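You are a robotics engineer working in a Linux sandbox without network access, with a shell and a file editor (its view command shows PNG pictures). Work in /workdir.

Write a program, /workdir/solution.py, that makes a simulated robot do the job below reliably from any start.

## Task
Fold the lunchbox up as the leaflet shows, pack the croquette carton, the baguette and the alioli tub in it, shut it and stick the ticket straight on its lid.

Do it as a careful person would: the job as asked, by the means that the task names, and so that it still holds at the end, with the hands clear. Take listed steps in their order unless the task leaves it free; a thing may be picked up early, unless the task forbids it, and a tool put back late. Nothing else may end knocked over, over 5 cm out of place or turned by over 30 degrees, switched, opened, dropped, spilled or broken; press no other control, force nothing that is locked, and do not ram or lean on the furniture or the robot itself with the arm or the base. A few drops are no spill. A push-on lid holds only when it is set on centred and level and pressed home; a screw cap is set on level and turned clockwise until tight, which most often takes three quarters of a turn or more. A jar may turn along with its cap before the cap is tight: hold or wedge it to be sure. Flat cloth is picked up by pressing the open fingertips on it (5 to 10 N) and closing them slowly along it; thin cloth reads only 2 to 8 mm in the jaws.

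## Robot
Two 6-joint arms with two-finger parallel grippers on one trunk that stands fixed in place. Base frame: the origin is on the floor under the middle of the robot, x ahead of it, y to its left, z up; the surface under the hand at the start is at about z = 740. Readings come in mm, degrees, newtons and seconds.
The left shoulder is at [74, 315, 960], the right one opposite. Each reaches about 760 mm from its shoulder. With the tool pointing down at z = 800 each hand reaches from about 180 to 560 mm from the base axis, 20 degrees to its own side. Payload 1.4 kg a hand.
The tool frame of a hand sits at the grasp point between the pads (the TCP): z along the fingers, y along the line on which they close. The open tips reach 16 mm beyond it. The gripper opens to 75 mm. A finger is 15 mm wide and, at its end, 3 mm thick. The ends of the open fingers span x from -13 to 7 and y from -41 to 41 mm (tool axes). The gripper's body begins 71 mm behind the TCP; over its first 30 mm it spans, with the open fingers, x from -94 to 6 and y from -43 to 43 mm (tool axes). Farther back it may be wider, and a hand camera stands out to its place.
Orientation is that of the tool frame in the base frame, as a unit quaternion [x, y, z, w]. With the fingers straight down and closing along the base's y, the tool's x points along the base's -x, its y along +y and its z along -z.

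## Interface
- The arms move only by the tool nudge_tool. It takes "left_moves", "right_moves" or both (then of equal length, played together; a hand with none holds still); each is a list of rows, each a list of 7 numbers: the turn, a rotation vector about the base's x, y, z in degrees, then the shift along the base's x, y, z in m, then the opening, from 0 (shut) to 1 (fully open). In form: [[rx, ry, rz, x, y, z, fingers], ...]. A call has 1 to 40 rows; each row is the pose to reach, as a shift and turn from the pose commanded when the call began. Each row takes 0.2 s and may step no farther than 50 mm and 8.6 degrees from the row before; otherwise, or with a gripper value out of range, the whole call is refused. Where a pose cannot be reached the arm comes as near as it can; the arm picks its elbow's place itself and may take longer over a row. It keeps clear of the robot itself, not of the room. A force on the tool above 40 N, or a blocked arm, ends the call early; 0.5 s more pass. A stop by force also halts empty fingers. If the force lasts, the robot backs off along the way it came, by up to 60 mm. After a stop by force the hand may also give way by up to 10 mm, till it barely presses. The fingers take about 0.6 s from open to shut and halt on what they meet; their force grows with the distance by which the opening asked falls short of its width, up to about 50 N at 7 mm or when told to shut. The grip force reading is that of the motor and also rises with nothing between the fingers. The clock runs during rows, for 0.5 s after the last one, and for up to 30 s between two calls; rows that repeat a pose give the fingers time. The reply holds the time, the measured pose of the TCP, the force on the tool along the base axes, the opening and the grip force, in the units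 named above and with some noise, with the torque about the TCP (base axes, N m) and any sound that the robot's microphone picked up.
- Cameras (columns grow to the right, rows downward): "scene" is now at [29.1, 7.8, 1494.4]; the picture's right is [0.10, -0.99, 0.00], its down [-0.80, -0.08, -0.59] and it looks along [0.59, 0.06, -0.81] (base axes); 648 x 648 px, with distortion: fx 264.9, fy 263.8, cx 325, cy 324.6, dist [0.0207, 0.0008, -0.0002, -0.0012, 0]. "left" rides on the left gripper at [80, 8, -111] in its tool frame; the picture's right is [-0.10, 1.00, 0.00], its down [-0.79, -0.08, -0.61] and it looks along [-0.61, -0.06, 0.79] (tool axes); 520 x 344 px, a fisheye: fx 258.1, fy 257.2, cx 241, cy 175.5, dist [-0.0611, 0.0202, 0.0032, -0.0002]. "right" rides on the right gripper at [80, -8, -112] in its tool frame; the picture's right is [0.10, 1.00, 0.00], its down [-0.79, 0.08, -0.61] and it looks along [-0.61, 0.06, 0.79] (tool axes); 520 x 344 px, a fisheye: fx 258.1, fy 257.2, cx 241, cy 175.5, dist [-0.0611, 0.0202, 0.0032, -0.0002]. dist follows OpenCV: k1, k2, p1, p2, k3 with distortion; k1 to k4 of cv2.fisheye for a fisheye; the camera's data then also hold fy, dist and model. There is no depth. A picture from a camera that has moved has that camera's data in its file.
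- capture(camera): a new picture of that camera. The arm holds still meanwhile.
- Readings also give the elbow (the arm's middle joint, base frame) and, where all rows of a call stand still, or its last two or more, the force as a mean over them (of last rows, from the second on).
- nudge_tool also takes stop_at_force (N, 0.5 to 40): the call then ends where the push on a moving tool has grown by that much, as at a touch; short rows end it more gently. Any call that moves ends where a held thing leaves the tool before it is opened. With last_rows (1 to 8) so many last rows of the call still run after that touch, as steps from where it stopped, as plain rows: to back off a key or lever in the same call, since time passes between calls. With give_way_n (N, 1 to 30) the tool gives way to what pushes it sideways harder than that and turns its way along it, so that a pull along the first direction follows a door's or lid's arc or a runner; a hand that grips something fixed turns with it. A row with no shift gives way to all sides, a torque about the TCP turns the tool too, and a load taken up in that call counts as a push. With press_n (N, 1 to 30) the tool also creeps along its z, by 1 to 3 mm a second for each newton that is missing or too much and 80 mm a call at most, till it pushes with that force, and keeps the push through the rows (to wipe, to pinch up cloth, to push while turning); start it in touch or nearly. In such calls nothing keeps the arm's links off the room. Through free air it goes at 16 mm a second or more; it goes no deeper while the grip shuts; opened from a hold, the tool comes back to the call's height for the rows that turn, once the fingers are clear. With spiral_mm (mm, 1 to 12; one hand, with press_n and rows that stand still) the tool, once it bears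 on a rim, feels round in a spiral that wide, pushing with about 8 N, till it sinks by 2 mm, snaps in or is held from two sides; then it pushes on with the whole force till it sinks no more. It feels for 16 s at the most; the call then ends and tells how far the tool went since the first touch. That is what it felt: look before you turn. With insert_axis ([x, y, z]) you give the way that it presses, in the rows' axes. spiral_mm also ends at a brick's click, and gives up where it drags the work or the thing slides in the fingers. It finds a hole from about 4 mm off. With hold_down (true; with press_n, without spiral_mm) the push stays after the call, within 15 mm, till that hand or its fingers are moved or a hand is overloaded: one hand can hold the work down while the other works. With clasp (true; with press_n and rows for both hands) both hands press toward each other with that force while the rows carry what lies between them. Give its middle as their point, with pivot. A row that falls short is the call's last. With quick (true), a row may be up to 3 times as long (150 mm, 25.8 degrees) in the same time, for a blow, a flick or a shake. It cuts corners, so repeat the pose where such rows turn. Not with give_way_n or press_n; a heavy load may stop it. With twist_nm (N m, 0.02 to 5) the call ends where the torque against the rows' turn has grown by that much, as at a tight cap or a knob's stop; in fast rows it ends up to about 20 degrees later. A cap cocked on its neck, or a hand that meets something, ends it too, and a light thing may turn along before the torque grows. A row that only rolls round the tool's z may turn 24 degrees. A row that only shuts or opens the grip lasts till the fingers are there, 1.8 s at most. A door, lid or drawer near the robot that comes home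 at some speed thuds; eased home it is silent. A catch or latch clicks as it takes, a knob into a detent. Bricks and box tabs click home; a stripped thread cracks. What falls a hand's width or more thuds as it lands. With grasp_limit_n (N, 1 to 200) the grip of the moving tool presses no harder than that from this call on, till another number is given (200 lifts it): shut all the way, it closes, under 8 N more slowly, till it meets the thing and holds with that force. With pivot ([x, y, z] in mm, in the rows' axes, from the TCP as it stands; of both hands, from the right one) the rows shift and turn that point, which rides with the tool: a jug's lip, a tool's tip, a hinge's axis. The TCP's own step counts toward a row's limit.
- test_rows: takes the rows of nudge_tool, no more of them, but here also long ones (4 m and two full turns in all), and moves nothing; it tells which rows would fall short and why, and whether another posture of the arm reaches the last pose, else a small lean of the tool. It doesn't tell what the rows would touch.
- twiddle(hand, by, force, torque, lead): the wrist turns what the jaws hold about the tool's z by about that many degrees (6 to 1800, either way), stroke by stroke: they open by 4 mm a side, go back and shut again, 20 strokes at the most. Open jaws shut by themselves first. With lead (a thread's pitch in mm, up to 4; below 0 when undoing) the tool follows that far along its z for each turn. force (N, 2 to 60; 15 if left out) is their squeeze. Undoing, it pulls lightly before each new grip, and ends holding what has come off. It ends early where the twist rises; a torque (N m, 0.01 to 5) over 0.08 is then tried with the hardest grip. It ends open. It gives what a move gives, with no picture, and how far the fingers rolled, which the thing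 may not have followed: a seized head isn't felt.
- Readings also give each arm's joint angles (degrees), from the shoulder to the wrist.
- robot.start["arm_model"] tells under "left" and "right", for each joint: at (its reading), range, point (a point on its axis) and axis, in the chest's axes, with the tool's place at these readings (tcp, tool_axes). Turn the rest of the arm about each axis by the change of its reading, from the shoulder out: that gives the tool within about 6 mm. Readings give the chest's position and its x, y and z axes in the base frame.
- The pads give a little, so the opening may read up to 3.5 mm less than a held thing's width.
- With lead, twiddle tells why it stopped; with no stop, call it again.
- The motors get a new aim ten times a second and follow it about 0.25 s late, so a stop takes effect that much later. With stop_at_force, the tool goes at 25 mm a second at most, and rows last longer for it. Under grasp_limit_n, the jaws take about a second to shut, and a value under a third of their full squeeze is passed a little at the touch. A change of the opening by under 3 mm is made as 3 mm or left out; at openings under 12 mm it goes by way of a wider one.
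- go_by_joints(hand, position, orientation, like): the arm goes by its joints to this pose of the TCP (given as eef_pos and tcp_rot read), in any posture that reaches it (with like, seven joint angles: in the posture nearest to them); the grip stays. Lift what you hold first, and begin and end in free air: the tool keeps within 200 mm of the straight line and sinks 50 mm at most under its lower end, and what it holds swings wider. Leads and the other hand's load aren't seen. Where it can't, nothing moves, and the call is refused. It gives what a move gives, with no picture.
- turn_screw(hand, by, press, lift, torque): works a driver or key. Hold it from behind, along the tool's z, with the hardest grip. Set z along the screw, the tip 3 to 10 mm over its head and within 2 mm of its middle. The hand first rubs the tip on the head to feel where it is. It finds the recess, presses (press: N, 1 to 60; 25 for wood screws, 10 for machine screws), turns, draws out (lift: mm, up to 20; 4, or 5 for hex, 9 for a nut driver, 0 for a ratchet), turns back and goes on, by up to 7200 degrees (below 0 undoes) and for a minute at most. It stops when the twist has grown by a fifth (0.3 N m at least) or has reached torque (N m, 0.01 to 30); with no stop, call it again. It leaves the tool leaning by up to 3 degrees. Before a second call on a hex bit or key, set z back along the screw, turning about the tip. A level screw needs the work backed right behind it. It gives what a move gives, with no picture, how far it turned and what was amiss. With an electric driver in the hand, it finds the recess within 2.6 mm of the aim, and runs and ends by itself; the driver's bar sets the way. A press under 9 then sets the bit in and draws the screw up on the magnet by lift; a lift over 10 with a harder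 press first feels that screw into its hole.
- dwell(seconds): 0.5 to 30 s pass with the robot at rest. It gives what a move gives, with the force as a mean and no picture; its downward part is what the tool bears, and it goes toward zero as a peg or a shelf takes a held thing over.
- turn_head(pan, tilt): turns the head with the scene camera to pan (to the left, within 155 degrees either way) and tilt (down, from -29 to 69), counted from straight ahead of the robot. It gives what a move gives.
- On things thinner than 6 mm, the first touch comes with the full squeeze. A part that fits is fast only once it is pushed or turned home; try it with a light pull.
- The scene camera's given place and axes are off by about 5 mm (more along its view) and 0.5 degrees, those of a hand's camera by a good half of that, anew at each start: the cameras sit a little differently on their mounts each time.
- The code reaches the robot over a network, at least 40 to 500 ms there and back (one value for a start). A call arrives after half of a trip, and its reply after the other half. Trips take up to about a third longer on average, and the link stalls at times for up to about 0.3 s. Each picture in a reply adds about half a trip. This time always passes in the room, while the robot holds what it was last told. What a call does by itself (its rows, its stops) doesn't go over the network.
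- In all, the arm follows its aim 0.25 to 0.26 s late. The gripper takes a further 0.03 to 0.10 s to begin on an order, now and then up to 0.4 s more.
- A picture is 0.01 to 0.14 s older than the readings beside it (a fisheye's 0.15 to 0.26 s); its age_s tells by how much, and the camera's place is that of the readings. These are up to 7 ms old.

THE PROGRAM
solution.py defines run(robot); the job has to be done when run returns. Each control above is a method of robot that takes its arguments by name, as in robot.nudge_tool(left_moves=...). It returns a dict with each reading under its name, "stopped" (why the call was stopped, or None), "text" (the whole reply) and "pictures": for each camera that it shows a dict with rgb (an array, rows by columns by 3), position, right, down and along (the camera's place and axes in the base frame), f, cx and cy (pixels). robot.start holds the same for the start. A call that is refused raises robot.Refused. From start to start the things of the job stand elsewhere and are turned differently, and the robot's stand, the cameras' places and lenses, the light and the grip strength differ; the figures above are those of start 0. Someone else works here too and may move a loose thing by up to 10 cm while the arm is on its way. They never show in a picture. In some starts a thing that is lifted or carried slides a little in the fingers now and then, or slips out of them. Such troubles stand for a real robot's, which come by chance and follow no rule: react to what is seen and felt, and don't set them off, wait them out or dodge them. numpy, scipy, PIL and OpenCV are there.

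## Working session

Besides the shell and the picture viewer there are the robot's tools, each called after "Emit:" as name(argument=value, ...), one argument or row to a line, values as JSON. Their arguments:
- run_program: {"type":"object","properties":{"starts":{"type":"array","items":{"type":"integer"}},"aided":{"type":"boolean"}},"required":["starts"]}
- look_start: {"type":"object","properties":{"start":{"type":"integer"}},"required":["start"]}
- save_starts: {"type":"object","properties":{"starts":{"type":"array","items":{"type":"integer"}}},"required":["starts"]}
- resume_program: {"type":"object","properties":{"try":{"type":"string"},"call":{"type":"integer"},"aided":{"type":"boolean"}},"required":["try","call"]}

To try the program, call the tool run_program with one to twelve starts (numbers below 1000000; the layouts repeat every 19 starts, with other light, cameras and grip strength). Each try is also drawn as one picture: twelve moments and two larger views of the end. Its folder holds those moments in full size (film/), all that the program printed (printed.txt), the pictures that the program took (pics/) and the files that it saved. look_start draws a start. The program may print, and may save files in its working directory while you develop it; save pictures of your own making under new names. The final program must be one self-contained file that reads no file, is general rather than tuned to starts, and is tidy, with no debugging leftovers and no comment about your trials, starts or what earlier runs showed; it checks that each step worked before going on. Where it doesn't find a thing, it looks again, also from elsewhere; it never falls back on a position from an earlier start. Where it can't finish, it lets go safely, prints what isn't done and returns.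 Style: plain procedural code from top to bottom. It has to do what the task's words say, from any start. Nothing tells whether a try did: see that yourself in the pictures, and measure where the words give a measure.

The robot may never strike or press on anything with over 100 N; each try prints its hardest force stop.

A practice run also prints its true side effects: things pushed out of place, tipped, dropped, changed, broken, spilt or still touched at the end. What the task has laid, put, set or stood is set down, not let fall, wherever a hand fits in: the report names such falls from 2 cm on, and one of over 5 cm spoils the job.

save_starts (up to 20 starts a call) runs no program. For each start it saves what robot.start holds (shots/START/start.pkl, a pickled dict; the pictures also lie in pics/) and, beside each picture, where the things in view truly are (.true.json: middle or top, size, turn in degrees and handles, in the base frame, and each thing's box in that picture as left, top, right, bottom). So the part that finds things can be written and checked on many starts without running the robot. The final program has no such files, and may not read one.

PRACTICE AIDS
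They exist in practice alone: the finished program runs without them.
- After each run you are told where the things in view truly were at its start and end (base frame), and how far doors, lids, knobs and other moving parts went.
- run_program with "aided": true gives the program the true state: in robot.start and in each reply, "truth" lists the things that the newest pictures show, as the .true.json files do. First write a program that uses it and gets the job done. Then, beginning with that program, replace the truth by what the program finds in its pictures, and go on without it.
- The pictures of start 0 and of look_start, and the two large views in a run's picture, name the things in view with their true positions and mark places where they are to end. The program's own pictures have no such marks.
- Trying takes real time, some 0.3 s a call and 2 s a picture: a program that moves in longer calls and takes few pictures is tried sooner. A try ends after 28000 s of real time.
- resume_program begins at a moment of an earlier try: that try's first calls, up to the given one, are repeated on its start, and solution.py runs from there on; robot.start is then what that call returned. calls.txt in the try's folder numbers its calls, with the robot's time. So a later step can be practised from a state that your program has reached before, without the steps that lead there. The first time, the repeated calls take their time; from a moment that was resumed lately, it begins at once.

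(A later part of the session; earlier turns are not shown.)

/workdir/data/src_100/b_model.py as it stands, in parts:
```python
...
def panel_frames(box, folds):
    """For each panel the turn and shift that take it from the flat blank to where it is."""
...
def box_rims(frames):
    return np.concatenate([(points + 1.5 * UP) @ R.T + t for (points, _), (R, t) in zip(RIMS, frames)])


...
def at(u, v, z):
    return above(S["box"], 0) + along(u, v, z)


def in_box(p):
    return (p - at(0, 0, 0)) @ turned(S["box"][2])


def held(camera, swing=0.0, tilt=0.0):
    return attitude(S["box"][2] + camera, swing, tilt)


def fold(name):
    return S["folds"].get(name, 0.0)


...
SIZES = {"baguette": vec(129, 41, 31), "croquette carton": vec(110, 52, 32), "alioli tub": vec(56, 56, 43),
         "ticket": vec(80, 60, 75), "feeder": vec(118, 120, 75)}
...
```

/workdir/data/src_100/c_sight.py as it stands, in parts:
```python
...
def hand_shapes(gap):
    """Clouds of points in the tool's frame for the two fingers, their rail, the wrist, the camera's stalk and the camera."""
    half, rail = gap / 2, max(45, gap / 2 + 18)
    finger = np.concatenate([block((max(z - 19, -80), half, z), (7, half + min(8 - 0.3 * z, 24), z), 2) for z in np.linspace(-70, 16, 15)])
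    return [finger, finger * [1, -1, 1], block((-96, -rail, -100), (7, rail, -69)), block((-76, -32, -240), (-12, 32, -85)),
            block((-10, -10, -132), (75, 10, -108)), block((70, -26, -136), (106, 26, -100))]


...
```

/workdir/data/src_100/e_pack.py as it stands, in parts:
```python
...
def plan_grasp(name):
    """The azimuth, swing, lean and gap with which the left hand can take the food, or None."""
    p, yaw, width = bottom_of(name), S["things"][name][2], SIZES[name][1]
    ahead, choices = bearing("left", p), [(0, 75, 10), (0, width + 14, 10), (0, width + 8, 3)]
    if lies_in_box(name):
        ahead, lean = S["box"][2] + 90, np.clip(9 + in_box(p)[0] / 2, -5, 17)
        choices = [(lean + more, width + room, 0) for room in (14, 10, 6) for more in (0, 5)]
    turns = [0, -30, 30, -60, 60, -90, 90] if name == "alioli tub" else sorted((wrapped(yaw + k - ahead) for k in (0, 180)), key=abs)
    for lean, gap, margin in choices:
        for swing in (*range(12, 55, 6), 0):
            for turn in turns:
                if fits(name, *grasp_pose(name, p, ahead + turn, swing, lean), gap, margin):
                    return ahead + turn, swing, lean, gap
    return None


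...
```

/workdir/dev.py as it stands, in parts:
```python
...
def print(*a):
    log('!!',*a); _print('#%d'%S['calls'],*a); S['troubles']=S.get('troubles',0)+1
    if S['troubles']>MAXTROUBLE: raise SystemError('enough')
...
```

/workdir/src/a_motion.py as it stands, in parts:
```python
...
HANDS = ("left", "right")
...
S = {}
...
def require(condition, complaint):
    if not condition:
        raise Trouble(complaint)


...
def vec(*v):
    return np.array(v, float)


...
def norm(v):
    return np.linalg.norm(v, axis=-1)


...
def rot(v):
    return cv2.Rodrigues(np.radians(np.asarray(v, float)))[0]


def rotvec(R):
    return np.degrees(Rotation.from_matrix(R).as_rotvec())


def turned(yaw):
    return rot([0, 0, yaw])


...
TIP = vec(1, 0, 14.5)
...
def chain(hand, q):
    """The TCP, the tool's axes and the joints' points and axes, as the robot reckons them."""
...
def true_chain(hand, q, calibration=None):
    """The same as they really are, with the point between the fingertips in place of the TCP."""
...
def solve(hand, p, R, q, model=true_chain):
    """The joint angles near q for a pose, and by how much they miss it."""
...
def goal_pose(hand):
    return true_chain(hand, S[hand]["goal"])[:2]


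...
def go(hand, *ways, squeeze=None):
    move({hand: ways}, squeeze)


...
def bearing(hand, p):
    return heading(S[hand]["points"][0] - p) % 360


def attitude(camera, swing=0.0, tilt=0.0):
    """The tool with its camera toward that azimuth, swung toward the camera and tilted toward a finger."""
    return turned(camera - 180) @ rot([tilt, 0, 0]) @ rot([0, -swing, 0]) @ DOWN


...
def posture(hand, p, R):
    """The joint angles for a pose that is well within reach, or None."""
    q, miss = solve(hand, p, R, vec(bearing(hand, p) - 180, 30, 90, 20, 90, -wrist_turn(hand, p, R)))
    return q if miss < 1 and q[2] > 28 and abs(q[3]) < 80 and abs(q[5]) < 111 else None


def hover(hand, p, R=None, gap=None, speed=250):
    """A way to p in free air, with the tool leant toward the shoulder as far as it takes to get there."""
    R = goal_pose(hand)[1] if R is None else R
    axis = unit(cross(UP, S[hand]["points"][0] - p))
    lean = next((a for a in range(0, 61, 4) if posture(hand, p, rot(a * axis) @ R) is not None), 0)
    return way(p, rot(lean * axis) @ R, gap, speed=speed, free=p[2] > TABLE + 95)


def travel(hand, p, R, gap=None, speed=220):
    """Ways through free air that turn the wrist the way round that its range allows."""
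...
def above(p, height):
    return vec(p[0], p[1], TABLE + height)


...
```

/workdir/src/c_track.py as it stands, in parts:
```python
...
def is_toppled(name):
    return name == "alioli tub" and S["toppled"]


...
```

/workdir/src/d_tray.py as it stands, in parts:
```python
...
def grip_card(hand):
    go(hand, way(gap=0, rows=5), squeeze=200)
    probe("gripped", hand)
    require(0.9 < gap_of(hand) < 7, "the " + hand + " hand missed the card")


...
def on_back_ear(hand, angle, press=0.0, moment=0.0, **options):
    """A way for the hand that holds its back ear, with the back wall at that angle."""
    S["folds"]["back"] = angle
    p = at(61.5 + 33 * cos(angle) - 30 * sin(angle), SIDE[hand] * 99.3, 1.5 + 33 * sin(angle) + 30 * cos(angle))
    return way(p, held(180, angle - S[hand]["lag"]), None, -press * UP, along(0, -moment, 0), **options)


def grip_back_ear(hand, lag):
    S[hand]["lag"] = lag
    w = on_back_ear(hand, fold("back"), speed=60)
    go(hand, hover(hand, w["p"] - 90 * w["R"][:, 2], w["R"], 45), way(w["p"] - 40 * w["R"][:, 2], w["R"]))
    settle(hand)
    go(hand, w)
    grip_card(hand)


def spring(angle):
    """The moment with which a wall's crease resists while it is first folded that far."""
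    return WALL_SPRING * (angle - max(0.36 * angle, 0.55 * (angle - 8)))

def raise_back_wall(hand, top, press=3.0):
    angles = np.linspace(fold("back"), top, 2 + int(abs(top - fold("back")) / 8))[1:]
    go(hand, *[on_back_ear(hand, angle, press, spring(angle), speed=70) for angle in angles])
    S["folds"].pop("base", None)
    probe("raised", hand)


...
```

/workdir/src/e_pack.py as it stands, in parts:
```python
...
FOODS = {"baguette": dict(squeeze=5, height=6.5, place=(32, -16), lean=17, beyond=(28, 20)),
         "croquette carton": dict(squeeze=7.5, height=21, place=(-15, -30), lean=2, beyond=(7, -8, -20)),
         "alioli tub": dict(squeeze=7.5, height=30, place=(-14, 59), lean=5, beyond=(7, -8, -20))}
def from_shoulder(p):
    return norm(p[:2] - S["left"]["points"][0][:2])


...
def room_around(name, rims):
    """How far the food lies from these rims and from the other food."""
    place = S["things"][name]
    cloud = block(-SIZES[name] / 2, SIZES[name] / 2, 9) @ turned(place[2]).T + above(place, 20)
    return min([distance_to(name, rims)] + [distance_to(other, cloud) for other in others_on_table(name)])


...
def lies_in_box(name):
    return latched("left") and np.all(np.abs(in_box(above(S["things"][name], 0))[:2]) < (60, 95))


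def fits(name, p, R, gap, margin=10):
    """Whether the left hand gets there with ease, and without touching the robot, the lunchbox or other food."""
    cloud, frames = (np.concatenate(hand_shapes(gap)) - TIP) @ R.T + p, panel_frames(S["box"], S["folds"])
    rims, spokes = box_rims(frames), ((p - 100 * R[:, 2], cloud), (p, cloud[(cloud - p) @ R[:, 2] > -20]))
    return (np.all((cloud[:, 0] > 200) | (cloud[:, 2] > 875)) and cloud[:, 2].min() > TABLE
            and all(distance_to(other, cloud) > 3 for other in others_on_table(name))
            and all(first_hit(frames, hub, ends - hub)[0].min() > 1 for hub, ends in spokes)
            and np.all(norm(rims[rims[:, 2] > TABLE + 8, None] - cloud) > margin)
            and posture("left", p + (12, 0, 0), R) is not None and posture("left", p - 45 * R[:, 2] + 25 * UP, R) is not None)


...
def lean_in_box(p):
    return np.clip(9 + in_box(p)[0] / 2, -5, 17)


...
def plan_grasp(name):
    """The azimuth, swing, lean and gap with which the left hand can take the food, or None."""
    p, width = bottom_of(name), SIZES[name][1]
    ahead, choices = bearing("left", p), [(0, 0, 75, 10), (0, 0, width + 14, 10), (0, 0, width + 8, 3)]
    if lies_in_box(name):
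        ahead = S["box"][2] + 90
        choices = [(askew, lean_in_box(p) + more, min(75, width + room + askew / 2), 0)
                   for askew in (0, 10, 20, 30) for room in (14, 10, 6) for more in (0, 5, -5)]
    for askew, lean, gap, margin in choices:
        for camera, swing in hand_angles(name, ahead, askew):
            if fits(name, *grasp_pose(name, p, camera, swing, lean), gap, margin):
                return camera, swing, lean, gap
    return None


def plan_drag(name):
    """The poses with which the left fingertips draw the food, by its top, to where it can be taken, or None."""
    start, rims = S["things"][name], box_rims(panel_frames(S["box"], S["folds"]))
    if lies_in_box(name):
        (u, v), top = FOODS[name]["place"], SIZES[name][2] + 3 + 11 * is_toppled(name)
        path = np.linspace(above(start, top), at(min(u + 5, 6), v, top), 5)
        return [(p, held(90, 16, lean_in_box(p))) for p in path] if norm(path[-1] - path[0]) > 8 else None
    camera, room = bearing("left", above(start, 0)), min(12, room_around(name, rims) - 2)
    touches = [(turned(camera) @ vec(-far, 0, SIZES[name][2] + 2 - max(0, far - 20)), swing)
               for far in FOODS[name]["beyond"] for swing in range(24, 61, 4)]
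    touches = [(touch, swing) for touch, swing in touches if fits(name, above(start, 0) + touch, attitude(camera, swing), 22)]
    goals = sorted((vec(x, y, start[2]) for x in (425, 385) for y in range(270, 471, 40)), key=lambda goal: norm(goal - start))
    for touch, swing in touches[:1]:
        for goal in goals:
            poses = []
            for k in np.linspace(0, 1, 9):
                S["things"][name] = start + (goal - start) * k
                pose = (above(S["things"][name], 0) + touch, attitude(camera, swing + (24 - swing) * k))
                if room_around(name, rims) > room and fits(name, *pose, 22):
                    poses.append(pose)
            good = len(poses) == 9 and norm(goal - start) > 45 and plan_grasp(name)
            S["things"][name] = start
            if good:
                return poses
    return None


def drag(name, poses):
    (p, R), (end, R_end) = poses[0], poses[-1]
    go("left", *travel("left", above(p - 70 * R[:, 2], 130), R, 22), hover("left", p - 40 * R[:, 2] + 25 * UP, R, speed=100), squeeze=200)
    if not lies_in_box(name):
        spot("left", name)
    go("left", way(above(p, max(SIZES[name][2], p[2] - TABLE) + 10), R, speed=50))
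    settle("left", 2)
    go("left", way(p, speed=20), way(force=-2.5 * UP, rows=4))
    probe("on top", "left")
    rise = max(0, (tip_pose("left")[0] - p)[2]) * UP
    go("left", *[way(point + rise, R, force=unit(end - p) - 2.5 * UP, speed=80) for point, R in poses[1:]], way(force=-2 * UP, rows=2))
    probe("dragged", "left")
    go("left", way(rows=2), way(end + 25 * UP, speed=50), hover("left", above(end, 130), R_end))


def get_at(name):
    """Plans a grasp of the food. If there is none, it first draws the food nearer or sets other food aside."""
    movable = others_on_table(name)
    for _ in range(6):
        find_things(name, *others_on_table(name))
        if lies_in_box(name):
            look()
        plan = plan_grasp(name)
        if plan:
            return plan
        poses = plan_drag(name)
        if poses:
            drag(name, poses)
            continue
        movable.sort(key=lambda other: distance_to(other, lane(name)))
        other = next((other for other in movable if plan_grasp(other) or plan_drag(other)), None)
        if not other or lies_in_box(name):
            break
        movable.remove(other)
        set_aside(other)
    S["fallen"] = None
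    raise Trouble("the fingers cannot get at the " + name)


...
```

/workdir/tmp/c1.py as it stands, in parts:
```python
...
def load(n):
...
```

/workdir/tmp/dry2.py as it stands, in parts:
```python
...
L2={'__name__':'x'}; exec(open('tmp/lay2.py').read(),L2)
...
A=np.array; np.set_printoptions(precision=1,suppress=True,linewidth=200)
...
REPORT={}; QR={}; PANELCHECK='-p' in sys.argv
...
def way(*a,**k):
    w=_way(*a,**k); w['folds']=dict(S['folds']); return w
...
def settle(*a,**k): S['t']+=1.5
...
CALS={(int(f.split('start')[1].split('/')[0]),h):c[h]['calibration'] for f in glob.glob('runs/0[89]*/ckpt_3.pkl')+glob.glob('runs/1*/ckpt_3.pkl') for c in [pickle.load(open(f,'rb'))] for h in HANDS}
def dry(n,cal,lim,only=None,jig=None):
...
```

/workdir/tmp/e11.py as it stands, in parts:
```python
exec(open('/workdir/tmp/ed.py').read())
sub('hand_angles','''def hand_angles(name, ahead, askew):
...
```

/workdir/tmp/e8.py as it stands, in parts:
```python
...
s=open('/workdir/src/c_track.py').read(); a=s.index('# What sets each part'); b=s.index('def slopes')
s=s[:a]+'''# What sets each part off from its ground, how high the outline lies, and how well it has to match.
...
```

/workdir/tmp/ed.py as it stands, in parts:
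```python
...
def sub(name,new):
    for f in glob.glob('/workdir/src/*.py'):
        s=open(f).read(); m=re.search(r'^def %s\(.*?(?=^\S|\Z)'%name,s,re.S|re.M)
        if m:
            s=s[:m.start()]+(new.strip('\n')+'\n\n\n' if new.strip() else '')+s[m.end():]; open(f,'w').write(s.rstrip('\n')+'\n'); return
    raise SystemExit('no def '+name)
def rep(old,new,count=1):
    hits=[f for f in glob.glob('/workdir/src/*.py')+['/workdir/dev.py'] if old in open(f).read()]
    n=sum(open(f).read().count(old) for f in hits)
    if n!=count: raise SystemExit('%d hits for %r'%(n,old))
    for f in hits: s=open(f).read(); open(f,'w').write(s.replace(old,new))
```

```bash
cd /workdir && cat tmp/dry2.py; cat tmp/t32.py | head -30; cat mk.py | head -50
```

```text
# python3 tmp/dry2.py LAYOUTS CAL [limit] : offline reach / clearance check
import pickle,types,glob,sys
from scipy.spatial import cKDTree
L2={'__name__':'x'}; exec(open('tmp/lay2.py').read(),L2)
for f in sorted(glob.glob('src/*.py')): exec(compile(open(f).read(),f,'exec'))
A=np.array; np.set_printoptions(precision=1,suppress=True,linewidth=200)
src=open('tmp/v1/dry.py').read(); exec(src[src.index('def hand_points'):src.index('REPORT={}')])
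import functools; hand_points=functools.lru_cache(None)(hand_points)
REPORT={}; QR={}; PANELCHECK='-p' in sys.argv
def note(key,d,*info):
    if d<REPORT.get(key,(1e9,))[0]: REPORT[key]=(d,info)
def check_row(st,folds,moving):
    C={}
    for h,(q,gap,aim) in st.items():
        p,R=true_chain(h,q)[:2]; P,L=hand_points(round(gap),h); W=P@R.T+p; tip=in_box(p).round(); C[h]=(W,L,tip)
        if h not in moving: continue
        lo,hi=QR.get(h,(q,q)); QR[h]=(np.minimum(lo,q),np.maximum(hi,q))
        pc,Rc=chain(h,aim)[:2]; Wc=(P+TIP)@Rc.T+pc
        d=np.hypot(np.maximum(Wc[:,0]-160,0),np.maximum(np.maximum(780-Wc[:,2],Wc[:,2]-865),0)); i=d.argmin(); note((h,'PLATE'),d[i]-12,L[i],tip)
        m=L!='tip'; i=np.where(m)[0][W[m,2].argmin()]; note((h,'table'),W[i,2]-740+5,L[i],tip)
        for n in S['things']:
            if n not in S['packed'] and n!='ticket': 
                m2=(L!='tip')&(L!='finger') if n==S.get('target') else L!=''
                note((h,n),distance_to(n,W[m2]),tip)
        if PANELCHECK:
            for (n,Pn),(R,t) in zip(PANELS.items(),panel_frames(S['box'],folds)):
                d=slab_dist((W[m]-t)@R,A(Pn[3])); i=d.argmin(); note((h,n),d[i],L[m][i],tip)
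    if norm(C['left'][2]-C['right'][2])<400:
        d,i=cKDTree(C['left'][0]).query(C['right'][0]); j=d.argmin(); note(('both','HANDS'),d[j],C['right'][1][j],C['left'][1][i[j]],C['left'][2],C['right'][2])
        note(('both','LIMIT'),arm_gap(st['left'][2],st['right'][2])-10,C['left'][2],C['right'][2])
_way=way
def way(*a,**k):
    w=_way(*a,**k); w['folds']=dict(S['folds']); return w
def move(ways,squeeze=None):
    rows={}; S['braced']={}
    for h,ws in ways.items():
        rows[h]=[]; prev=dict(S['shown'])
        for w in ws:
            st=trace(h,[w]); aims=compensate(h,st)
            if w['p'] is not None: note((h,'MISS'),9-norm(true_chain(h,st[-1][0])[0]-w['p']),in_box(w['p']).round())
            for k,s in enumerate(st): rows[h].append((s[0],s[1],aims[k][0],{n:prev.get(n,0)+(v-prev.get(n,0))*(k+1)/len(st) for n,v in w['folds'].items()}))
            S[h].update(goal=st[-1][0],q=st[-1][0],gap=st[-1][1],force=st[-1][2],aim=aims[-1][0]); prev=w['folds']
    n=max(len(r) for r in rows.values()); S['t']+=0.2*n+0.9
    for i in range(n):
        f=max(rows.values(),key=len)[i][3]
        check_row({h:(rows[h][min(i,len(rows[h])-1)][:3] if h in rows else (S[h]['q'],S[h]['gap'],S[h]['aim'])) for h in HANDS},f,rows)
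    S['shown']=f
def settle(*a,**k): S['t']+=1.5
def relax(h): S[h]['force']=np.zeros(6)
def probe(tag,*a):
    if tag=='dragged':
        p=S['things'][S['target']]; g,R=goal_pose('left'); NOTES.append('drag %s %s'%(S['target'][:3],p.round().astype(int))); p[:2]=(g+10*unit(R[:,2]*[1,1,0]))[:2]
    if tag=='down' and goal_pose('left')[0][1]>200: NOTES.append('%s sw%d>%s'%(S['left']['load'][:3],S['left']['swing'],goal_pose('left')[0][:2].round().astype(int)))
def look(*a,**k): pass
def spot(hand,name): S['target']=name
def ticket_in_hand(): return 0,0
def aim_anew(h): pass
def take(r): pass
def find_things(*a): park(*HANDS)
def gap_of(h):
    import inspect; f=inspect.currentframe().f_back.f_code.co_name
    return dict(grip_card=2,hold_walls=2,pinch_front_wall=68,crease_front_wall=50,latch_side=8,holds=45,set_down=45,crease_tuck=2).get(f,S[h]['gap'])
CALS={(int(f.split('start')[1].split('/')[0]),h):c[h]['calibration'] for f in glob.glob('runs/0[89]*/ckpt_3.pkl')+glob.glob('runs/1*/ckpt_3.pkl') for c in [pickle.load(open(f,'rb'))] for h in HANDS}
def dry(n,cal,lim,only=None,jig=None):
    global NOTES
    S.clear(); setup(types.SimpleNamespace(start=pickle.load(open(f'shots/{cal%19}/start.pkl','rb')),dwell=lambda **k:None))
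    for h in HANDS: S[h]['calibration']=CALS[cal,h]
    T=L2['things'](n); S.update(box=vec(*T['lunchbox']['centre'][:2],T['lunchbox']['yaw']+90),shown={},t=0,attempt=0)
    for k in SIZES: t=T['label feeder' if k=='feeder' else k]; S['things'][k]=vec(*t['centre'][:2],t['yaw']+90*(k in('ticket','feeder')))
    if jig: jig()
    park(*HANDS); REPORT.clear()
    for i,(task,step,args,done) in list(enumerate(STEPS))[3:]:
        NOTES=[]
        if only and i not in only:
            if i==13: S['folds']={k:90 for k in PANELS if k not in('base','lid','tuck') and 'wing' not in k}; S['box']=vec(398+S['station'][0],0,0); S['shown']=dict(S['folds'])
            if i==19: S['folds']={k:90 for k in PANELS if k!='base'}
            continue
        try: step(*args)
        except Trouble as e: NOTES.append('TROUBLE %s'%e)
        if i in(14,15,16): S['packed'].append(args[0]); S['left']['load']=None
        if i==6: S['folds']['back']=35
        if i==7: S['folds']['front']=71
        out=NOTES+['%s %s %.0f %s'%(k[0][0],k[1],d,' '.join(map(str,info))) for k,(d,info) in REPORT.items() if d<lim]
        if out: print(f'L{n} s{i} t{S["t"]:.0f}',' | '.join(out))
        REPORT.clear(); QR.clear()
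if __name__=='__main__':
    for n in eval(sys.argv[1]): dry(n,int(sys.argv[2]),float(sys.argv[3]),eval(sys.argv[4]) if len(sys.argv)>4 and sys.argv[4]!='-p' else None)
import sys; sys.argv=['x','-p']
__name__='x'; exec(open('tmp/dry2.py').read())
def st():
    S['folds'].update({'lid':11,'tuck':75,'left wing':80,'right wing':80}); S['shown']=dict(S['folds']); S['attempt']=1; S['packed']=list(FOODS); S['box']=vec(*BOX); crease_lid()
STEPS[18]=('x',st,[],None)
for cal,BOX in ((123,(381,5,4)),(55,(375,0,-4)),(112,(400,20,0))): dry(9,cal,3,[18],lambda:S.update(station=vec(0,0,0)))
import sys,glob,base64,pickle,argparse,re
p=argparse.ArgumentParser(); p.add_argument('--first',type=int,default=0); p.add_argument('--last',type=int,default=99); p.add_argument('--run'); p.add_argument('--cheat',default=''); p.add_argument('--trouble',type=int,default=99); p.add_argument('--final',action='store_true')
p.add_argument('--extra'); p.add_argument('--cached',action='store_true'); a=p.parse_args(); state=''; cals={}
if a.cached:
    import os,numpy as np
    if os.path.exists('data/calcache.pkl'): cals=pickle.load(open('data/calcache.pkl','rb'))
    for f in glob.glob('runs/*/ckpt_3.pkl'):
        c=pickle.load(open(f,'rb'))
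        if 'left' not in c or 'calibrated' not in c['left']: continue
        k=c.get('key') or str(np.array(c['left']['at']).round(1).tolist())+str(round(next(v for v in pickle.load(open(f.replace('ckpt_3','data'),'rb'))['views'] if v['camera']=='left')['pic']['f'],1))
        cals[k]=[c[h]['calibration'].round(3).tolist() for h in ('left','right')]
    pickle.dump(cals,open('data/calcache.pkl','wb'))
s=''.join(open(f).read() for f in sorted(glob.glob('src/*.py')))
if a.final: s=''.join(l for l in s.splitlines(True) if not l.lstrip().startswith('probe('))
else:
    if a.first:
        b=open('runs/%s/ckpt_%d.pkl'%(a.run,a.first),'rb').read(); state=base64.b64encode(b).decode(); print('resume',a.run,'call',pickle.loads(b)['calls'])
    s+=f'\nCALS={cals}\nFIRST,LAST,MAXTROUBLE,CHEAT,STATE={a.first},{a.last},{a.trouble},{a.cheat.split(",")},"{state}"\n'+open('dev.py').read()
s+=open(a.extra).read() if a.extra else ''
compile(s,'s','exec'); open('solution.py','w').write(s)
```

```bash
cd /workdir && cat > tmp/reach.py <<'E'
# python3 tmp/reach.py [steps] [n per cal] : worst miss per source line over all calibrations and box offsets
import sys,inspect,collections; ARG=sys.argv[1:]; sys.argv=['x']
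__name__='x'; exec(open('tmp/dry2.py').read())
rng=np.random.default_rng(0); W=collections.defaultdict(list)
def move(ways,squeeze=None):
    S['braced']={}
    f=inspect.currentframe().f_back; names=[]
    while f and f.f_code.co_filename.startswith('src'):
        if 'a_motion' not in f.f_code.co_filename: names.append('%s:%d'%(f.f_code.co_name,f.f_lineno))
        f=f.f_back
    for h,ws in ways.items():
        for j,w in enumerate(ws):
            p,R=goal_pose(h); p1=p if w['p'] is None else w['p']; R1=R if w['R'] is None else w['R']; q=S[h]['goal']; t=rotvec(R1@R.T); n=int(1+max(norm(t)/30,norm(p1-p)/120)); m=0
            for k in np.arange(1,n+1)/n: q,miss=solve(h,p+(p1-p)*k,rot(t*k)@R,q); m=max(m,miss)
            S[h].update(goal=q,q=q,aim=q,gap=S[h]['gap'] if w['gap'] is None else w['gap'])
            if m>(45 if w['free'] else 3):
                lim=S[h]['limits']; W[(' '.join(names[::-1][-2:]),h[0],j,w['free'])].append((round(m),round(norm(true_chain(h,q)[0]-p1),1),CAL,(S['box']).round().tolist(),[i for i in range(6) if min(q[i]-lim[i,0],lim[i,1]-q[i])<2.01]))
_slide=slide_box
def slide_box(x,leeway=1.0):
    _slide(x,leeway); S['box']=vec(x,0,0)+S['station']+rng.choice([-1,1],3)*rng.uniform(0.3,1,3)*vec(10,16,5)*min(leeway,1.3)
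def look(*a,**k):
    if inspect.currentframe().f_back.f_code.co_name=='close_left_side': S['box']=S['box']+rng.uniform(-1,1,3)*vec(12,14,5)
def get_at(name): S['things'][name]=vec(420,400,0); return 180,12,0,75
steps=eval(ARG[0]) if ARG else list(range(4,22)); N=0
import io,contextlib
for CAL in sorted({c for c,h in CALS}):
    for _ in range(int(ARG[1]) if len(ARG)>1 else 1):
        N+=1; dry(CAL%19,CAL,-99,steps,lambda:S.update(station=vec(max(*[(true_chain(h,q)[0]-chain(h,q)[0])[0]-o for h,o in zip(HANDS,(2,10)) for q in [posture(h,vec(350,0,760),attitude(180))]],-5),0,0)))
print(N,'runs')
for k,v in sorted(W.items(),key=lambda kv:-max(kv[1])[0])[:25]: print(k,len({x[2] for x in v}),*sorted(v)[::-1][:2])
E
time OMP_NUM_THREADS=1 python3 tmp/reach.py 2>&1 | tail -32 | cut -c1-220
```

```text
74 runs
('crease_front_wall:255 pinch_front_wall:235', 'l', 0, False) 10 (18, np.float64(14.3), 58, [410.0, 6.0, -6.0], [3]) (18, np.float64(14.3), 58, [410.0, 6.0, -6.0], [3])
('crease_lid_flaps:121 leave_lid:42', 'l', 1, False) 17 (16, np.float64(4.1), 1, [385.0, 6.0, -5.0], [5]) (16, np.float64(4.0), 113, [394.0, 2.0, -4.0], [5])
('fold_wing:60 leave_lid:42', 'l', 1, False) 17 (16, np.float64(4.1), 1, [385.0, 6.0, -5.0], [5]) (16, np.float64(4.0), 113, [394.0, 2.0, -4.0], [5])
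('clamp_lid:25 come_beside_lid:20', 'l', 0, False) 15 (15, np.float64(3.9), 1, [385.0, 6.0, -5.0], [5]) (15, np.float64(3.8), 113, [394.0, 2.0, -4.0], [5])
('fold_wing:51 come_beside_lid:20', 'l', 0, False) 13 (14, np.float64(3.5), 1, [385.0, 6.0, -5.0], [5]) (13, np.float64(3.5), 113, [394.0, 2.0, -4.0], [5])
('stick_ticket:64', 'r', 0, False) 13 (14, np.float64(3.5), 10, [392.0, 9.0, -5.0], [5]) (13, np.float64(3.4), 10, [392.0, 9.0, -5.0], [5])
('crease_lid_flaps:118 clamp_lid:28', 'l', 0, False) 8 (11, np.float64(2.9), 1, [385.0, 6.0, -5.0], [5]) (11, np.float64(2.8), 113, [394.0, 2.0, -4.0], [5])
('stick_ticket:59', 'r', 0, False) 10 (11, np.float64(2.9), 10, [392.0, 9.0, -5.0], [5]) (10, np.float64(2.7), 125, [388.0, -2.0, -3.0], [5])
('crease_front_wall:255 pinch_front_wall:229', 'l', 2, False) 2 (7, np.float64(5.7), 20, [408.0, -19.0, -5.0], [3]) (5, np.float64(3.8), 132, [400.0, -18.0, -3.0], [3])
('crease_front_wall:255 pinch_front_wall:232', 'l', 0, False) 2 (6, np.float64(4.9), 58, [410.0, 6.0, -6.0], [3]) (5, np.float64(4.2), 56, [407.0, -17.0, -5.0], [3])
('stick_ticket:70', 'r', 2, False) 13 (4, np.float64(1.1), 10, [392.0, 9.0, -5.0], [5]) (4, np.float64(1.1), 1, [385.0, 6.0, -5.0], [5])
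('crease_lid_flaps:120 crease_tuck:96', 'r', 0, False) 2 (4, np.float64(3.2), 43, [397.0, -6.0, 5.0], [3]) (4, np.float64(3.0), 119, [394.0, -13.0, 4.0], [3])
('crease_lid_flaps:120 crease_tuck:96', 'r', 1, False) 2 (4, np.float64(3.2), 43, [397.0, -6.0, 5.0], [3]) (4, np.float64(3.0), 119, [394.0, -13.0, 4.0], [3])
real	2m58.136s
user	2m57.299s
sys	0m0.155s
```

```bash
cd /workdir && cat > tmp/t41.py <<'E'
import sys; sys.argv=['x']
__name__='x'; exec(open('tmp/dry2.py').read())
import traceback
D=pickle.load(open('runs/106_start126/data.pkl','rb'))
S.update(D['events'][35]['after']); S.update(shown={},t=0)
print({h:(S[h]['calibration'],S[h]['goal'],S[h]['limits'].T) for h in HANDS})
try: grip_back_ear("right", 36); raise_back_wall("right", 89, 6)
except Trouble: traceback.print_exc()
print(S['right']['goal'])
E
OMP_NUM_THREADS=1 python3 tmp/t41.py 2>&1 | cut -c1-250; sed -n 405,416p runs/106_start126/calls.txt
```

```text
Traceback (most recent call last):
  File "/workdir/tmp/t41.py", line 7, in <module>
    try: grip_back_ear("right", 36); raise_back_wall("right", 89, 6)
         ~~~~~~~~~~~~~^^^^^^^^^^^^^
  File "src/d_tray.py", line 162, in grip_back_ear
    go(hand, hover(hand, w["p"] - 90 * w["R"][:, 2], w["R"], 45), way(w["p"] - 40 * w["R"][:, 2], w["R"]))
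    ~~^^^^^^^^^^^^^^^^^^^^^^^^^^^^^^^^^^^^^^^^^^^^^^^^^^^^^^^^^^^^^^^^^^^^^^^^^^^^^^^^^^^^^^^^^^^^^^^^^^^^
  File "src/a_motion.py", line 310, in go
    move({hand: ways}, squeeze)
    ~~~~^^^^^^^^^^^^^^^^^^^^^^^
  File "<string>", line 39, in move
  File "src/a_motion.py", line 265, in trace
    require(miss < (60 if w["free"] else 15), "a place is out of reach")
    ~~~~~~~^^^^^^^^^^^^^^^^^^^^^^^^^^^^^^^^^^^^^^^^^^^^^^^^^^^^^^^^^^^^^
  File "src/a_motion.py", line 31, in require
    raise Trouble(complaint)
x.Trouble: a place is out of reach
{'left': (array([ 0.2,  1.2,  0.5,  1.7,  1.1,  0. , -0.1, -0.3, -0. ,  2.9,  0.6, -3.5,  0.2, -1.3, -0.7, 10.6, -8.4, -1.2]), array([ 26.1, -10.7, 129.5,  31.7, 101.9,  25.2]), array([[-148.,  -88.,   16.,  -88.,    2., -118.],
       [ 173.,  118.,  175.,   88.,  178.,  118.]])), 'right': (array([  0. ,   1. ,   0.2,  -2.7,   1.3,   1.5,  -0. ,  -0.2,   0.1,  -1.6,  -2.7,  -1.5,   0. ,  -0.8,   0. , -12.1,  -7.3,   3.6]), array([ 26.3,  -3.4, 124.6,  33.3, 100.7,  20.7]), 
       [ 173.,  118.,  175.,   88.,  178.,  118.]]))}
[23.3 52.7 48.9 75.1 85.  20.6]
405 626.0 s capture
406 628.4 s nudge_tool
407 630.4 s nudge_tool
408 631.9 s nudge_tool
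409 633.1 s dwell
410 633.4 s capture
411 633.7 s capture
412 634.1 s capture
413 636.1 s nudge_tool
414 637.3 s nudge_tool
415 638.6 s nudge_tool
416 640.0 s nudge_tool
```

```bash
cd /workdir && python3 tmp/lg.py 106_start132 16 14 | cut -c1-150; cat > tmp/t42.py <<'E'
import sys; sys.argv=['x']
__name__='x'; exec(open('tmp/dry2.py').read())
S.update(pickle.load(open('runs/106_start132/ckpt_16.pkl','rb')))
print(S['left']['calibration'], S['left']['points'], pickle.load(open('shots/0/start.pkl','rb'))['arm_model']['left']['range'])
for z in (45,34,20,8):
  for sw in (48,54,60,66,72,78,84):
    out=[]
    for elbow in (28,18):
        best=None
        for x in range(700,900,3):
            p=vec(x,311,740+z); R=attitude(180,sw); q,m=solve('left',p,R,vec(0,60,50,20,90,0))
            if m<1 and q[2]>=elbow: best=(x,q.round()[1:4])
        out.append(best)
    cloud=(np.concatenate(hand_shapes(22))-TIP)@R.T+p
    print(z,sw,*out,'low %.0f'%(cloud[:,2].min()-740))
for n in range(19):
    T=L2['things'](n); print(n,*['%s(%d,%d,%d)r%d'%(k[:3],*T[k]['centre'][:2],T[k]['yaw'],from_shoulder(A(T[k]['centre']))) for k in FOODS])
E
OMP_NUM_THREADS=1 python3 tmp/t42.py 2>&1 | cut -c1-200
```

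```text
## 106_start132
===== 16 pack the alioli tub #652
match #653 s ali 0.73 [364,60,91]
things e58 #655 s1.09 ali[728,325,0] err[-5,-3,0] z22 t0
spot e59 #659 l0.26 s0.26 ali[728,325,0] err[-92,10,0] z22 t0
!! pack the alioli tub: the alioli tub has moved
guess #672 0.11442089 0.9536516853932584 |
survey e60 #672 [394,-1,1] q0.95 | ERR [0,0,0] left top+4 LI87 LT93 RI87 RT93
match #673 s ali 0.76 [362,60,91]
things e61 #675 s1.09 ali[815,313,0] err[-5,-2,0] z22 t0
!! pack the alioli tub: the fingers cannot get at the alioli tub
guess #688 0.11355585 0.9548660084626234 |
survey e62 #688 [394,-1,1] q0.95 | ERR [0,0,0] left top+4
match #689 s ali 0.75 [363,59,91]
things e63 #691 s1.09 ali[815,313,0] err[-5,-2,0] z22 t0
[ -0.1   0.7   0.8  -2.8   0.9   3.7  -0.2   0.2  -0.    1.   -0.6  -0.9   0.1  -0.7   0.2 -10.4  -1.2   5.4] [[  60.   300.   919.1]
 [  75.3  312.8  960. ]
 [ 157.5  381.7 1201.3]
 [ 350.7  543.7 1193.2]
 [ 381.4  569.5 1119.6]
 [ 351.3  544.4 1083.9]] [[-148.0, 173.0], [-88.0, 118.0], [0.0, 0.0], [2.0, 175.0], [-88.0, 88.0], [2.0, 178.0], [-118.0, 118.0]]
45 48 (739, array([79., 29., 25.])) (742, array([82., 23., 28.])) low 40
45 54 (760, array([81., 29., 17.])) (763, array([84., 23., 20.])) low 27
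45 60 (778, array([83., 29.,  9.])) (781, array([86., 23., 12.])) low 11
45 66 (793, array([86., 29.,  0.])) (796, array([88., 24.,  3.])) low -4
45 72 (805, array([88., 29., -8.])) (808, array([91., 24., -5.])) low -19
45 78 (811, array([ 90.,  32., -19.])) (817, array([ 95.,  21., -13.])) low -34
45 84 (817, array([ 94.,  29., -26.])) (820, array([ 97.,  23., -23.])) low -47
34 48 (739, array([80., 29., 24.])) (742, array([83., 24., 27.])) low 29
34 54 (760, array([83., 29., 16.])) (763, array([86., 23., 19.])) low 16
34 60 (778, array([85., 28.,  8.])) (781, array([88., 22., 11.])) low 0
34 66 (793, array([88., 28., -0.])) (796, array([91., 22.,  3.])) low -15
34 72 (802, array([ 89.,  31., -11.])) (808, array([94., 19., -5.])) low -30
34 78 (811, array([ 92.,  29., -18.])) (814, array([ 95.,  24., -15.])) low -45
34 84 (814, array([ 95.,  30., -28.])) (817, array([ 98.,  24., -25.])) low -58
20 48 (739, array([82., 30., 22.])) (742, array([84., 24., 25.])) low 15
20 54 (760, array([84., 28., 15.])) (763, array([88., 22., 18.])) low 2
20 60 (775, array([85., 32.,  5.])) (781, array([91., 20., 11.])) low -14
20 66 (790, array([88., 30., -3.])) (793, array([90., 25., -0.])) low -29
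20 72 (802, array([ 92.,  28., -11.])) (805, array([95., 22., -7.])) low -44
20 78 (808, array([ 94.,  29., -20.])) (811, array([ 96.,  24., -17.])) low -59
20 84 (811, array([ 97.,  29., -29.])) (814, array([100.,  23., -26.])) low -72
8 48 (739, array([83., 29., 21.])) (742, array([86., 24., 24.])) low 3
8 54 (757, array([84., 32., 12.])) (763, array([90., 20., 18.])) low -10
8 60 (775, array([87., 30.,  4.])) (778, array([90., 25.,  7.])) low -26
8 66 (787, array([88., 32., -5.])) (793, array([94., 22.,  0.])) low -41
8 72 (799, array([ 92.,  30., -13.])) (802, array([ 95.,  24., -10.])) low -56
8 78 (805, array([ 95.,  30., -22.])) (808, array([ 98.,  25., -19.])) low -71
8 84 (808, array([ 99.,  28., -30.])) (811, array([102.,  22., -27.])) low -84
0 bag(677,387,-51)r623 cro(469,294,56)r409 ali(497,415,90)r451
1 bag(487,228,-50)r433 cro(639,238,-94)r582 ali(265,286,88)r205
2 bag(525,315,-71)r465 cro(725,191,180)r673 ali(739,339,-168)r680
3 bag(303,404,-124)r264 cro(558,348,-30)r500 ali(431,369,38)r377
4 bag(476,380,-166)r423 cro(621,348,-4)r563 ali(664,527,-119)r645
5 bag(661,354,151)r603 cro(649,225,-86)r593 ali(465,390,42)r414
6 bag(461,197,-85)r414 cro(693,183,-104)r643 ali(425,331,35)r366
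7 bag(545,324,168)r485 cro(625,211,168)r571 ali(486,490,-43)r466
8 bag(501,314,-2)r441 cro(712,230,-166)r655 ali(672,366,-1)r615
9 bag(499,514,124)r488 cro(490,334,-24)r431 ali(621,377,-119)r566
10 bag(526,272,-91)r466 cro(444,443,-89)r409 ali(591,484,149)r561
11 bag(432,222,-143)r380 cro(585,176,-87)r539 ali(680,321,-172)r620
12 bag(579,191,179)r530 cro(390,237,104)r335 ali(527,262,164)r468
13 bag(639,89,174)r616 cro(623,165,-178)r578 ali(430,330,98)r371
14 bag(445,270,-60)r386 cro(628,435,79)r583 ali(619,202,127)r567
15 bag(417,315,68)r357 cro(646,148,-68)r605 ali(589,343,121)r530
16 bag(432,203,-6)r384 cro(397,320,-55)r337 ali(546,368,117)r490
17 bag(318,436,63)r291 cro(577,290,157)r517 ali(279,295,89)r219
18 bag(365,292,95)r305 cro(543,220,-140)r489 ali(737,324,120)r677
```

```bash
cd /workdir && grep -n "def hand_shapes" -A16 src/c_sight.py; sed -n '/def hand_points/,/^REPORT/p' tmp/v1/dry.py | head -24; cat > tmp/t43.py <<'E'
import sys; sys.argv=['x','-p']
__name__='x'; exec(open('tmp/dry2.py').read())
D=pickle.load(open('runs/106_start134/data.pkl','rb'))
for i in (51,54,57,60):
    S.update(D['events'][i]['after']); print(in_box(above(S['things']['baguette'],0)),plan_grasp('baguette'),fold('lid'),fold('tuck'),D['events'][i]['truth']['folds'].get('lid'))
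E
OMP_NUM_THREADS=1 python3 tmp/t43.py
```

```text
35:def hand_shapes(gap):
36-    """Clouds of points in the tool's frame for the two fingers, their rail, the wrist, the camera's stalk and the camera."""
37-    half, rail = gap / 2, max(45, gap / 2 + 18)
38-    finger = np.concatenate([block((max(z - 19, -80), half, z), (7, half + min(8 - 0.3 * z, 24), z), 2) for z in np.linspace(-70, 16, 15)])
39-    return [finger, finger * [1, -1, 1], block((-96, -rail, -100), (7, rail, -69)), block((-76, -32, -240), (-12, 32, -85)),
40-            block((-10, -10, -132), (75, 10, -108)), block((70, -26, -136), (106, 26, -100))]
41-
42-
43-def robot_parts(camera):
44-    """Clouds of points whose hulls cover the robot."""
45-    parts = []
46-    for hand in HANDS:
47-        p, R, joints, axes = true_chain(hand, S[hand]["q"])
48-        parts += [(shape - TIP) @ R.T + p for shape in hand_shapes(gap_of(hand))[:3 if hand == camera else 6]]
49-        arm = [*joints[1:3], joints[2] + 60 * unit(cross(joints[3] - joints[2], axes[2])), *joints[3:5]]
50-        if hand != camera:
51-            parts += [np.concatenate([block(q - 33, q + 33, 2) for q in np.linspace(a, b, 5)]) for a, b in zip(arm, arm[1:])]
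def hand_points(gap,hand):
    P=[];L=[]
    for sg in (1,-1):
        for k in np.linspace(0,1,16):
            z=16-74*k; x0=-3-77*k; th=3+21*k
            for x in np.linspace(x0,6,2+int(8*k)):
                for y in (0,th): P.append((x,sg*(gap/2+y),z)); L.append('tip' if k<0.15 else 'finger')
    w=max(45,gap/2+25)
    for z in (-58,-85):
        for x in np.linspace(-94,6,11):
            for y in np.linspace(-w,w,11):
                if z==-58 and abs(y)<gap/2: P.append((x,y,-70))
                else: P.append((x,y,z))
                L.append('rail')
    for z in np.arange(-85,-230,-15):
        for a in np.radians(np.arange(0,360,30)): P.append((-44+32*np.cos(a),32*np.sin(a),z)); L.append('wrist')
    cy=8 if hand=='left' else -8
    for x in np.arange(-10,75,8): P.append((x,cy,-120)); L.append('stalk')
    for d in np.r_[np.eye(3),-np.eye(3),A([[a,b,c] for a in(1,-1) for b in(1,-1) for c in (1,-1)])/1.73]: P.append(A([88,cy,-118])+17*d); L.append('cam')
    return A(P)-TIP,A(L)
def slab_dist(P,poly):
    a=poly[:,:2]; b=np.roll(a,-1,0); X=P[:,None,:2]-a; E=b-a
    t=np.clip((X*E).sum(2)/(E*E).sum(1),0,1); d=np.linalg.norm(X-t[...,None]*E,axis=2).min(1)
    c=((a[:,1]>P[:,None,1])!=(b[:,1]>P[:,None,1]))&(X[...,0]<E[:,0]*X[...,1]/np.where(E[:,1]==0,1e-9,E[:,1]))
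[-15.9 -18.4   0. ] (np.float64(100.33333333333334), 12, np.float64(-3.9296136361791563), np.float64(55.0)) 0.0 0.0 None
[-16.1 -19.6   0. ] (np.float64(104.33333333333331), 12, np.float64(-4.0362359284859455), np.float64(55.0)) 0.0 0.0 None
[-16.3 -19.4   0. ] (np.float64(106.99999999999999), 12, np.float64(-4.140356389811549), np.float64(55.0)) 0.0 0.0 None
[-16.2 -20.6   0. ] (np.float64(109.66666666666669), 12, np.float64(-4.12483521732066), np.float64(55.0)) 0.0 0.0 None
```

```bash
cd /workdir && sed -n '/^def find_thing(/,$p' src/c_track.py
```

```text
def find_thing(view, name, middle, reach, turn, raised=0.0):
    turns = np.zeros(1) if name == "alioli tub" else np.linspace(-1, 1, 31)
    place = match_thing(view, name, middle, reach, middle[2] + turn * turns, 2, raised)[1]
    score, place = match_thing(view, name, place, 4, place[2] + 5 * turns[::2], 1, raised)
    probe("match", view["camera"][0], name[:3], "%.2f" % score, place)
    return score, place


def note_thing(name, place):
    if name == "ticket":
        place = vec(*place[:2], wrapped(place[2], 180))
        S["things"]["feeder"] = place + 43 * vec(cos(place[2]), sin(place[2]), 0)
    S["things"][name] = place


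def is_toppled(name):
    return name == "alioli tub" and S["toppled"]


def find_tub(view, middle):
    """If the tub is not seen standing, it may lie on its side where the table has grown whitest since it last stood."""
    score, place = find_thing(view, "alioli tub", middle, 350, 0)
    S["toppled"] = False
    if score > 1:
        S["table"] = view["white"]
    elif "table" in S:
        low = middle[:2] - 380
        gain, clear = plan_view(dict(view, gain=view["white"] - S["table"]), "gain", low, low + 760, 29, 4)
        gain = cv2.GaussianBlur(gain * cv2.erode(clear, np.ones((7, 7))), (0, 0), 2.5)
        near = vec(*(low + 4 * np.array(np.unravel_index(gain.argmax(), gain.shape))), 0)
        score, place = find_thing(view, "toppled tub", near, 45, 180)
        S["toppled"] = score > 1
    return score, place


def find_things(*names):
    """Looks for the things from the head; for one that is not seen, a hand goes to look from other places."""
    park(*HANDS)
    view = snap("scene")
    for name in names:
        hand = "right" if name == "ticket" else "left"
        middle = vec(500, 270 * SIDE[hand], 0)
        score, place = find_tub(view, middle) if name == "alioli tub" else find_thing(view, name, middle, 350, 90)
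        for x, y in ((330, 230), (330, 450), (520, 400), (520, 180), (400, 0)):
            if score > 1:
                break
            lookout = vec(x, y * SIDE[hand], 0)
            go(hand, hover(hand, above(lookout, 260), attitude(180, -10)), way(rows=3))
            score, place = find_thing(snap("scene"), name, (middle + lookout) / 2, 320, 90)
            if score <= 1:
                score, place = find_thing(snap(hand), name, lookout + (60, 0, 0), 160, 90)
        require(score > 1, "the " + name + " was not found")
        note_thing(name, place)


def spot(hand, name):
    """Looks at the thing once more from close by. Glare may hide it there, so a place that the head has confirmed is not doubted again."""
    before = S["things"][name]
    take(S["robot"].dwell(seconds=0.5))
    for camera in (hand, "scene"):
        view = snap(camera)
        score, place = find_thing(view, "toppled tub" if is_toppled(name) else name, before, 20, 12)
        if score > 1 and norm(place - before) < 16:
            note_thing(name, place)
            return
        sight = unit(above(before, SIZES[name][2]) - view["pose"][0])
        if score > 0.6 and norm(cross(sight, above(place, 0) - above(before, 0))) < 8:
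            return
    if norm((S["doubted"] - before)[:2]) > 10:
        S["doubted"] = before
        raise Trouble("the " + name + " has moved")
```

```bash
cd /workdir && cp -r src data/src_106 && cat tmp/ed.py && cat > tmp/e1.py <<'E'
exec(open('tmp/ed.py').read())
rep('require(miss < (60 if w["free"] else 15), "a place is out of reach")','require(miss < (60 if w["free"] else 28), "a place is out of reach")')
sub('grip_back_ear','''def grip_back_ear(hand, lag):
    """Grips the ear with the hand swung by so much less than the back wall, or by as much less as the wrist allows."""
    for less in range(0, 11, 2):
        S[hand]["lag"] = lag - less
        w = on_back_ear(hand, fold("back"), speed=60)
        if solve(hand, w["p"] - 40 * w["R"][:, 2], w["R"], S[hand]["goal"])[1] < 6:
            break
    go(hand, hover(hand, w["p"] - 90 * w["R"][:, 2], w["R"], 45), way(w["p"] - 40 * w["R"][:, 2], w["R"]))
    settle(hand)
    go(hand, w)
    grip_card(hand)
''')
rep('return np.clip(9 + in_box(p)[0] / 2, -5, 17)','return np.clip(10 + in_box(p)[0] / 2, 0, 17)')
rep('for more in (0, 5, -5)]','for more in (0, 5)]')
rep('''def fits(name, p, R, gap, margin=10):
    """Whether the left hand gets there with ease, and without touching the robot, the lunchbox or other food."""''','''def fits(name, p, R, gap, margin=10, spare=12):
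    """Whether the left hand gets there with reach to spare, and without touching the robot, the lunchbox or other food."""''')
rep('posture("left", p + (12, 0, 0), R)','posture("left", p + (spare, 0, 0), R)')
sub('plan_drag','''def reaching(ahead, roll, slant):
    """The tool slanted toward that azimuth with its camera below, or rolled aside (1 or -1) so that it can lie flatter."""
    return attitude(ahead + 90 * roll, 0, -roll * slant) if roll else attitude(ahead, slant)


def plan_drag(name):
    """The gap and the poses with which the left fingertips draw the food, by its top, to where it can be taken, or None."""
    start, rims = S["things"][name], box_rims(panel_frames(S["box"], S["folds"]))
    if lies_in_box(name):
        (u, v), top = FOODS[name]["place"], SIZES[name][2] + 3 + 11 * is_toppled(name)
        path = np.linspace(above(start, top), at(min(u + 5, 6), v, top), 5)
        return (22, [(p, held(90, 16, lean_in_box(p))) for p in path]) if norm(path[-1] - path[0]) > 8 else None
    ahead, room = bearing("left", above(start, 0)), min(12, room_around(name, rims) - 2)
    touches = ((turned(ahead) @ vec(-far, 0, SIZES[name][2] + 2 - max(0, far - 20)), roll, slant, gap)
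               for far in FOODS[name]["beyond"] for roll, gap in ((0, 22), (1, 0), (-1, 0)) for slant in range(24, 81, 4))
    goals = sorted((vec(x, y, start[2]) for x in (425, 385) for y in range(270, 471, 40)), key=lambda goal: norm(goal - start))
    for touch, roll, slant, gap in touches:
        if fits(name, above(start, 0) + touch, reaching(ahead, roll, slant), gap, spare=2):
            break
    else:
        return None
    for goal in goals:
        poses = []
        for k in np.linspace(0, 1, 9):
            S["things"][name] = start + (goal - start) * k
            pose = (above(S["things"][name], 0) + touch, reaching(ahead, roll, slant + (24 - slant) * k))
            if room_around(name, rims) > room and fits(name, *pose, gap, spare=2):
                poses.append(pose)
        good = len(poses) == 9 and norm(goal - start) > 45 and plan_grasp(name)
        S["things"][name] = start
        if good:
            return gap, poses[:4] if roll else poses
    return None
''')
rep('''def drag(name, poses):
    (p, R), (end, R_end) = poses[0], poses[-1]
    go("left", *travel("left", above(p - 70 * R[:, 2], 130), R, 22), hover''','''def drag(name, gap, poses):
    (p, R), (end, R_end) = poses[0], poses[-1]
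    go("left", *travel("left", above(p - 70 * R[:, 2], 130), R, gap), hover''')
rep('''        poses = plan_drag(name)
        if poses:
            drag(name, poses)''','''        plan = plan_drag(name)
        if plan:
            drag(name, *plan)''')
E
python3 tmp/e1.py && cat > tmp/t44.py <<'E'
import sys; sys.argv=['x','-p']
__name__='x'; exec(open('tmp/dry2.py').read())
import time
print(reaching(180,0,60)[:,2],reaching(180,1,60)[:,2],reaching(180,-1,60)[:,2])
D=pickle.load(open('runs/106_start132/data.pkl','rb'))
for name,pl in (('alioli tub',None),('alioli tub',(790,380,0)),('alioli tub',(780,200,0)),('alioli tub',(826,313,0)),('croquette carton',(800,180,0)),('croquette carton',(790,250,90)),('baguette',(770,400,-50))):
    S.update(pickle.loads(pickle.dumps(D['events'][61]['after']))); S.update(shown=dict(S['folds']),t=0,target=name); NOTES=[]; REPORT.clear()
    S['packed']=[n for n in FOODS if n!=name]
    if pl: S['things'][name]=vec(*pl)
    t=time.time(); plan=plan_drag(name); print(name,S['things'][name],'%.1fs'%(time.time()-t),plan and (plan[0],plan[1][0][0],plan[1][0][1][:,2].round(2).tolist(),plan[1][-1][0]))
    if plan:
        drag(name,*plan); print('   ',[(k,round(v[0]),*v[1]) for k,v in REPORT.items() if v[0]<8])
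E
OMP_NUM_THREADS=1 python3 tmp/t44.py | cut -c1-250
```

```text
import re,glob
def sub(name,new):
    for f in glob.glob('/workdir/src/*.py'):
        s=open(f).read(); m=re.search(r'^def %s\(.*?(?=^\S|\Z)'%name,s,re.S|re.M)
        if m:
            s=s[:m.start()]+(new.strip('\n')+'\n\n\n' if new.strip() else '')+s[m.end():]; open(f,'w').write(s.rstrip('\n')+'\n'); return
    raise SystemExit('no def '+name)
def rep(old,new,count=1):
    hits=[f for f in glob.glob('/workdir/src/*.py')+['/workdir/dev.py'] if old in open(f).read()]
    n=sum(open(f).read().count(old) for f in hits)
    if n!=count: raise SystemExit('%d hits for %r'%(n,old))
    for f in hits: s=open(f).read(); open(f,'w').write(s.replace(old,new))
[ 0.9  0.  -0.5] [ 0.9 -0.  -0.5] [ 0.9  0.  -0.5]
alioli tub [815. 313.   0.] 2.0s (0, array([807. , 312.9, 785. ]), [0.95, 0.02, -0.31], array([660.8, 311.7, 785. ]))
    []
alioli tub [790. 380.   0.] 1.3s (0, array([797. , 380.8, 785. ]), [0.92, 0.1, -0.37], array([660.1, 384.5, 785. ]))
    []
alioli tub [780. 200.   0.] 1.0s (0, array([786.9, 199. , 785. ]), [0.86, -0.12, -0.5], array([653.8, 240.3, 785. ]))
    []
alioli tub [826. 313.   0.] 3.1s (0, array([806. , 312.7, 785. ]), [0.93, 0.02, -0.37], array([655.6, 311.5, 785. ]))
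    []
croquette carton [800. 180.   0.] 2.1s (0, array([792.1, 181.3, 774. ]), [0.92, -0.15, -0.37], array([651.5, 230. , 774. ]))
    []
croquette carton [790. 250.  90.] 0.8s (0, array([797. , 249.5, 774. ]), [0.9, -0.06, -0.44], array([660.1, 257. , 774. ]))
    []
baguette [770. 400. -50.] 2.2s (0, array([789.8, 402.8, 773. ]), [0.89, 0.13, -0.44], array([660.4, 399. , 773. ]))
    []
```

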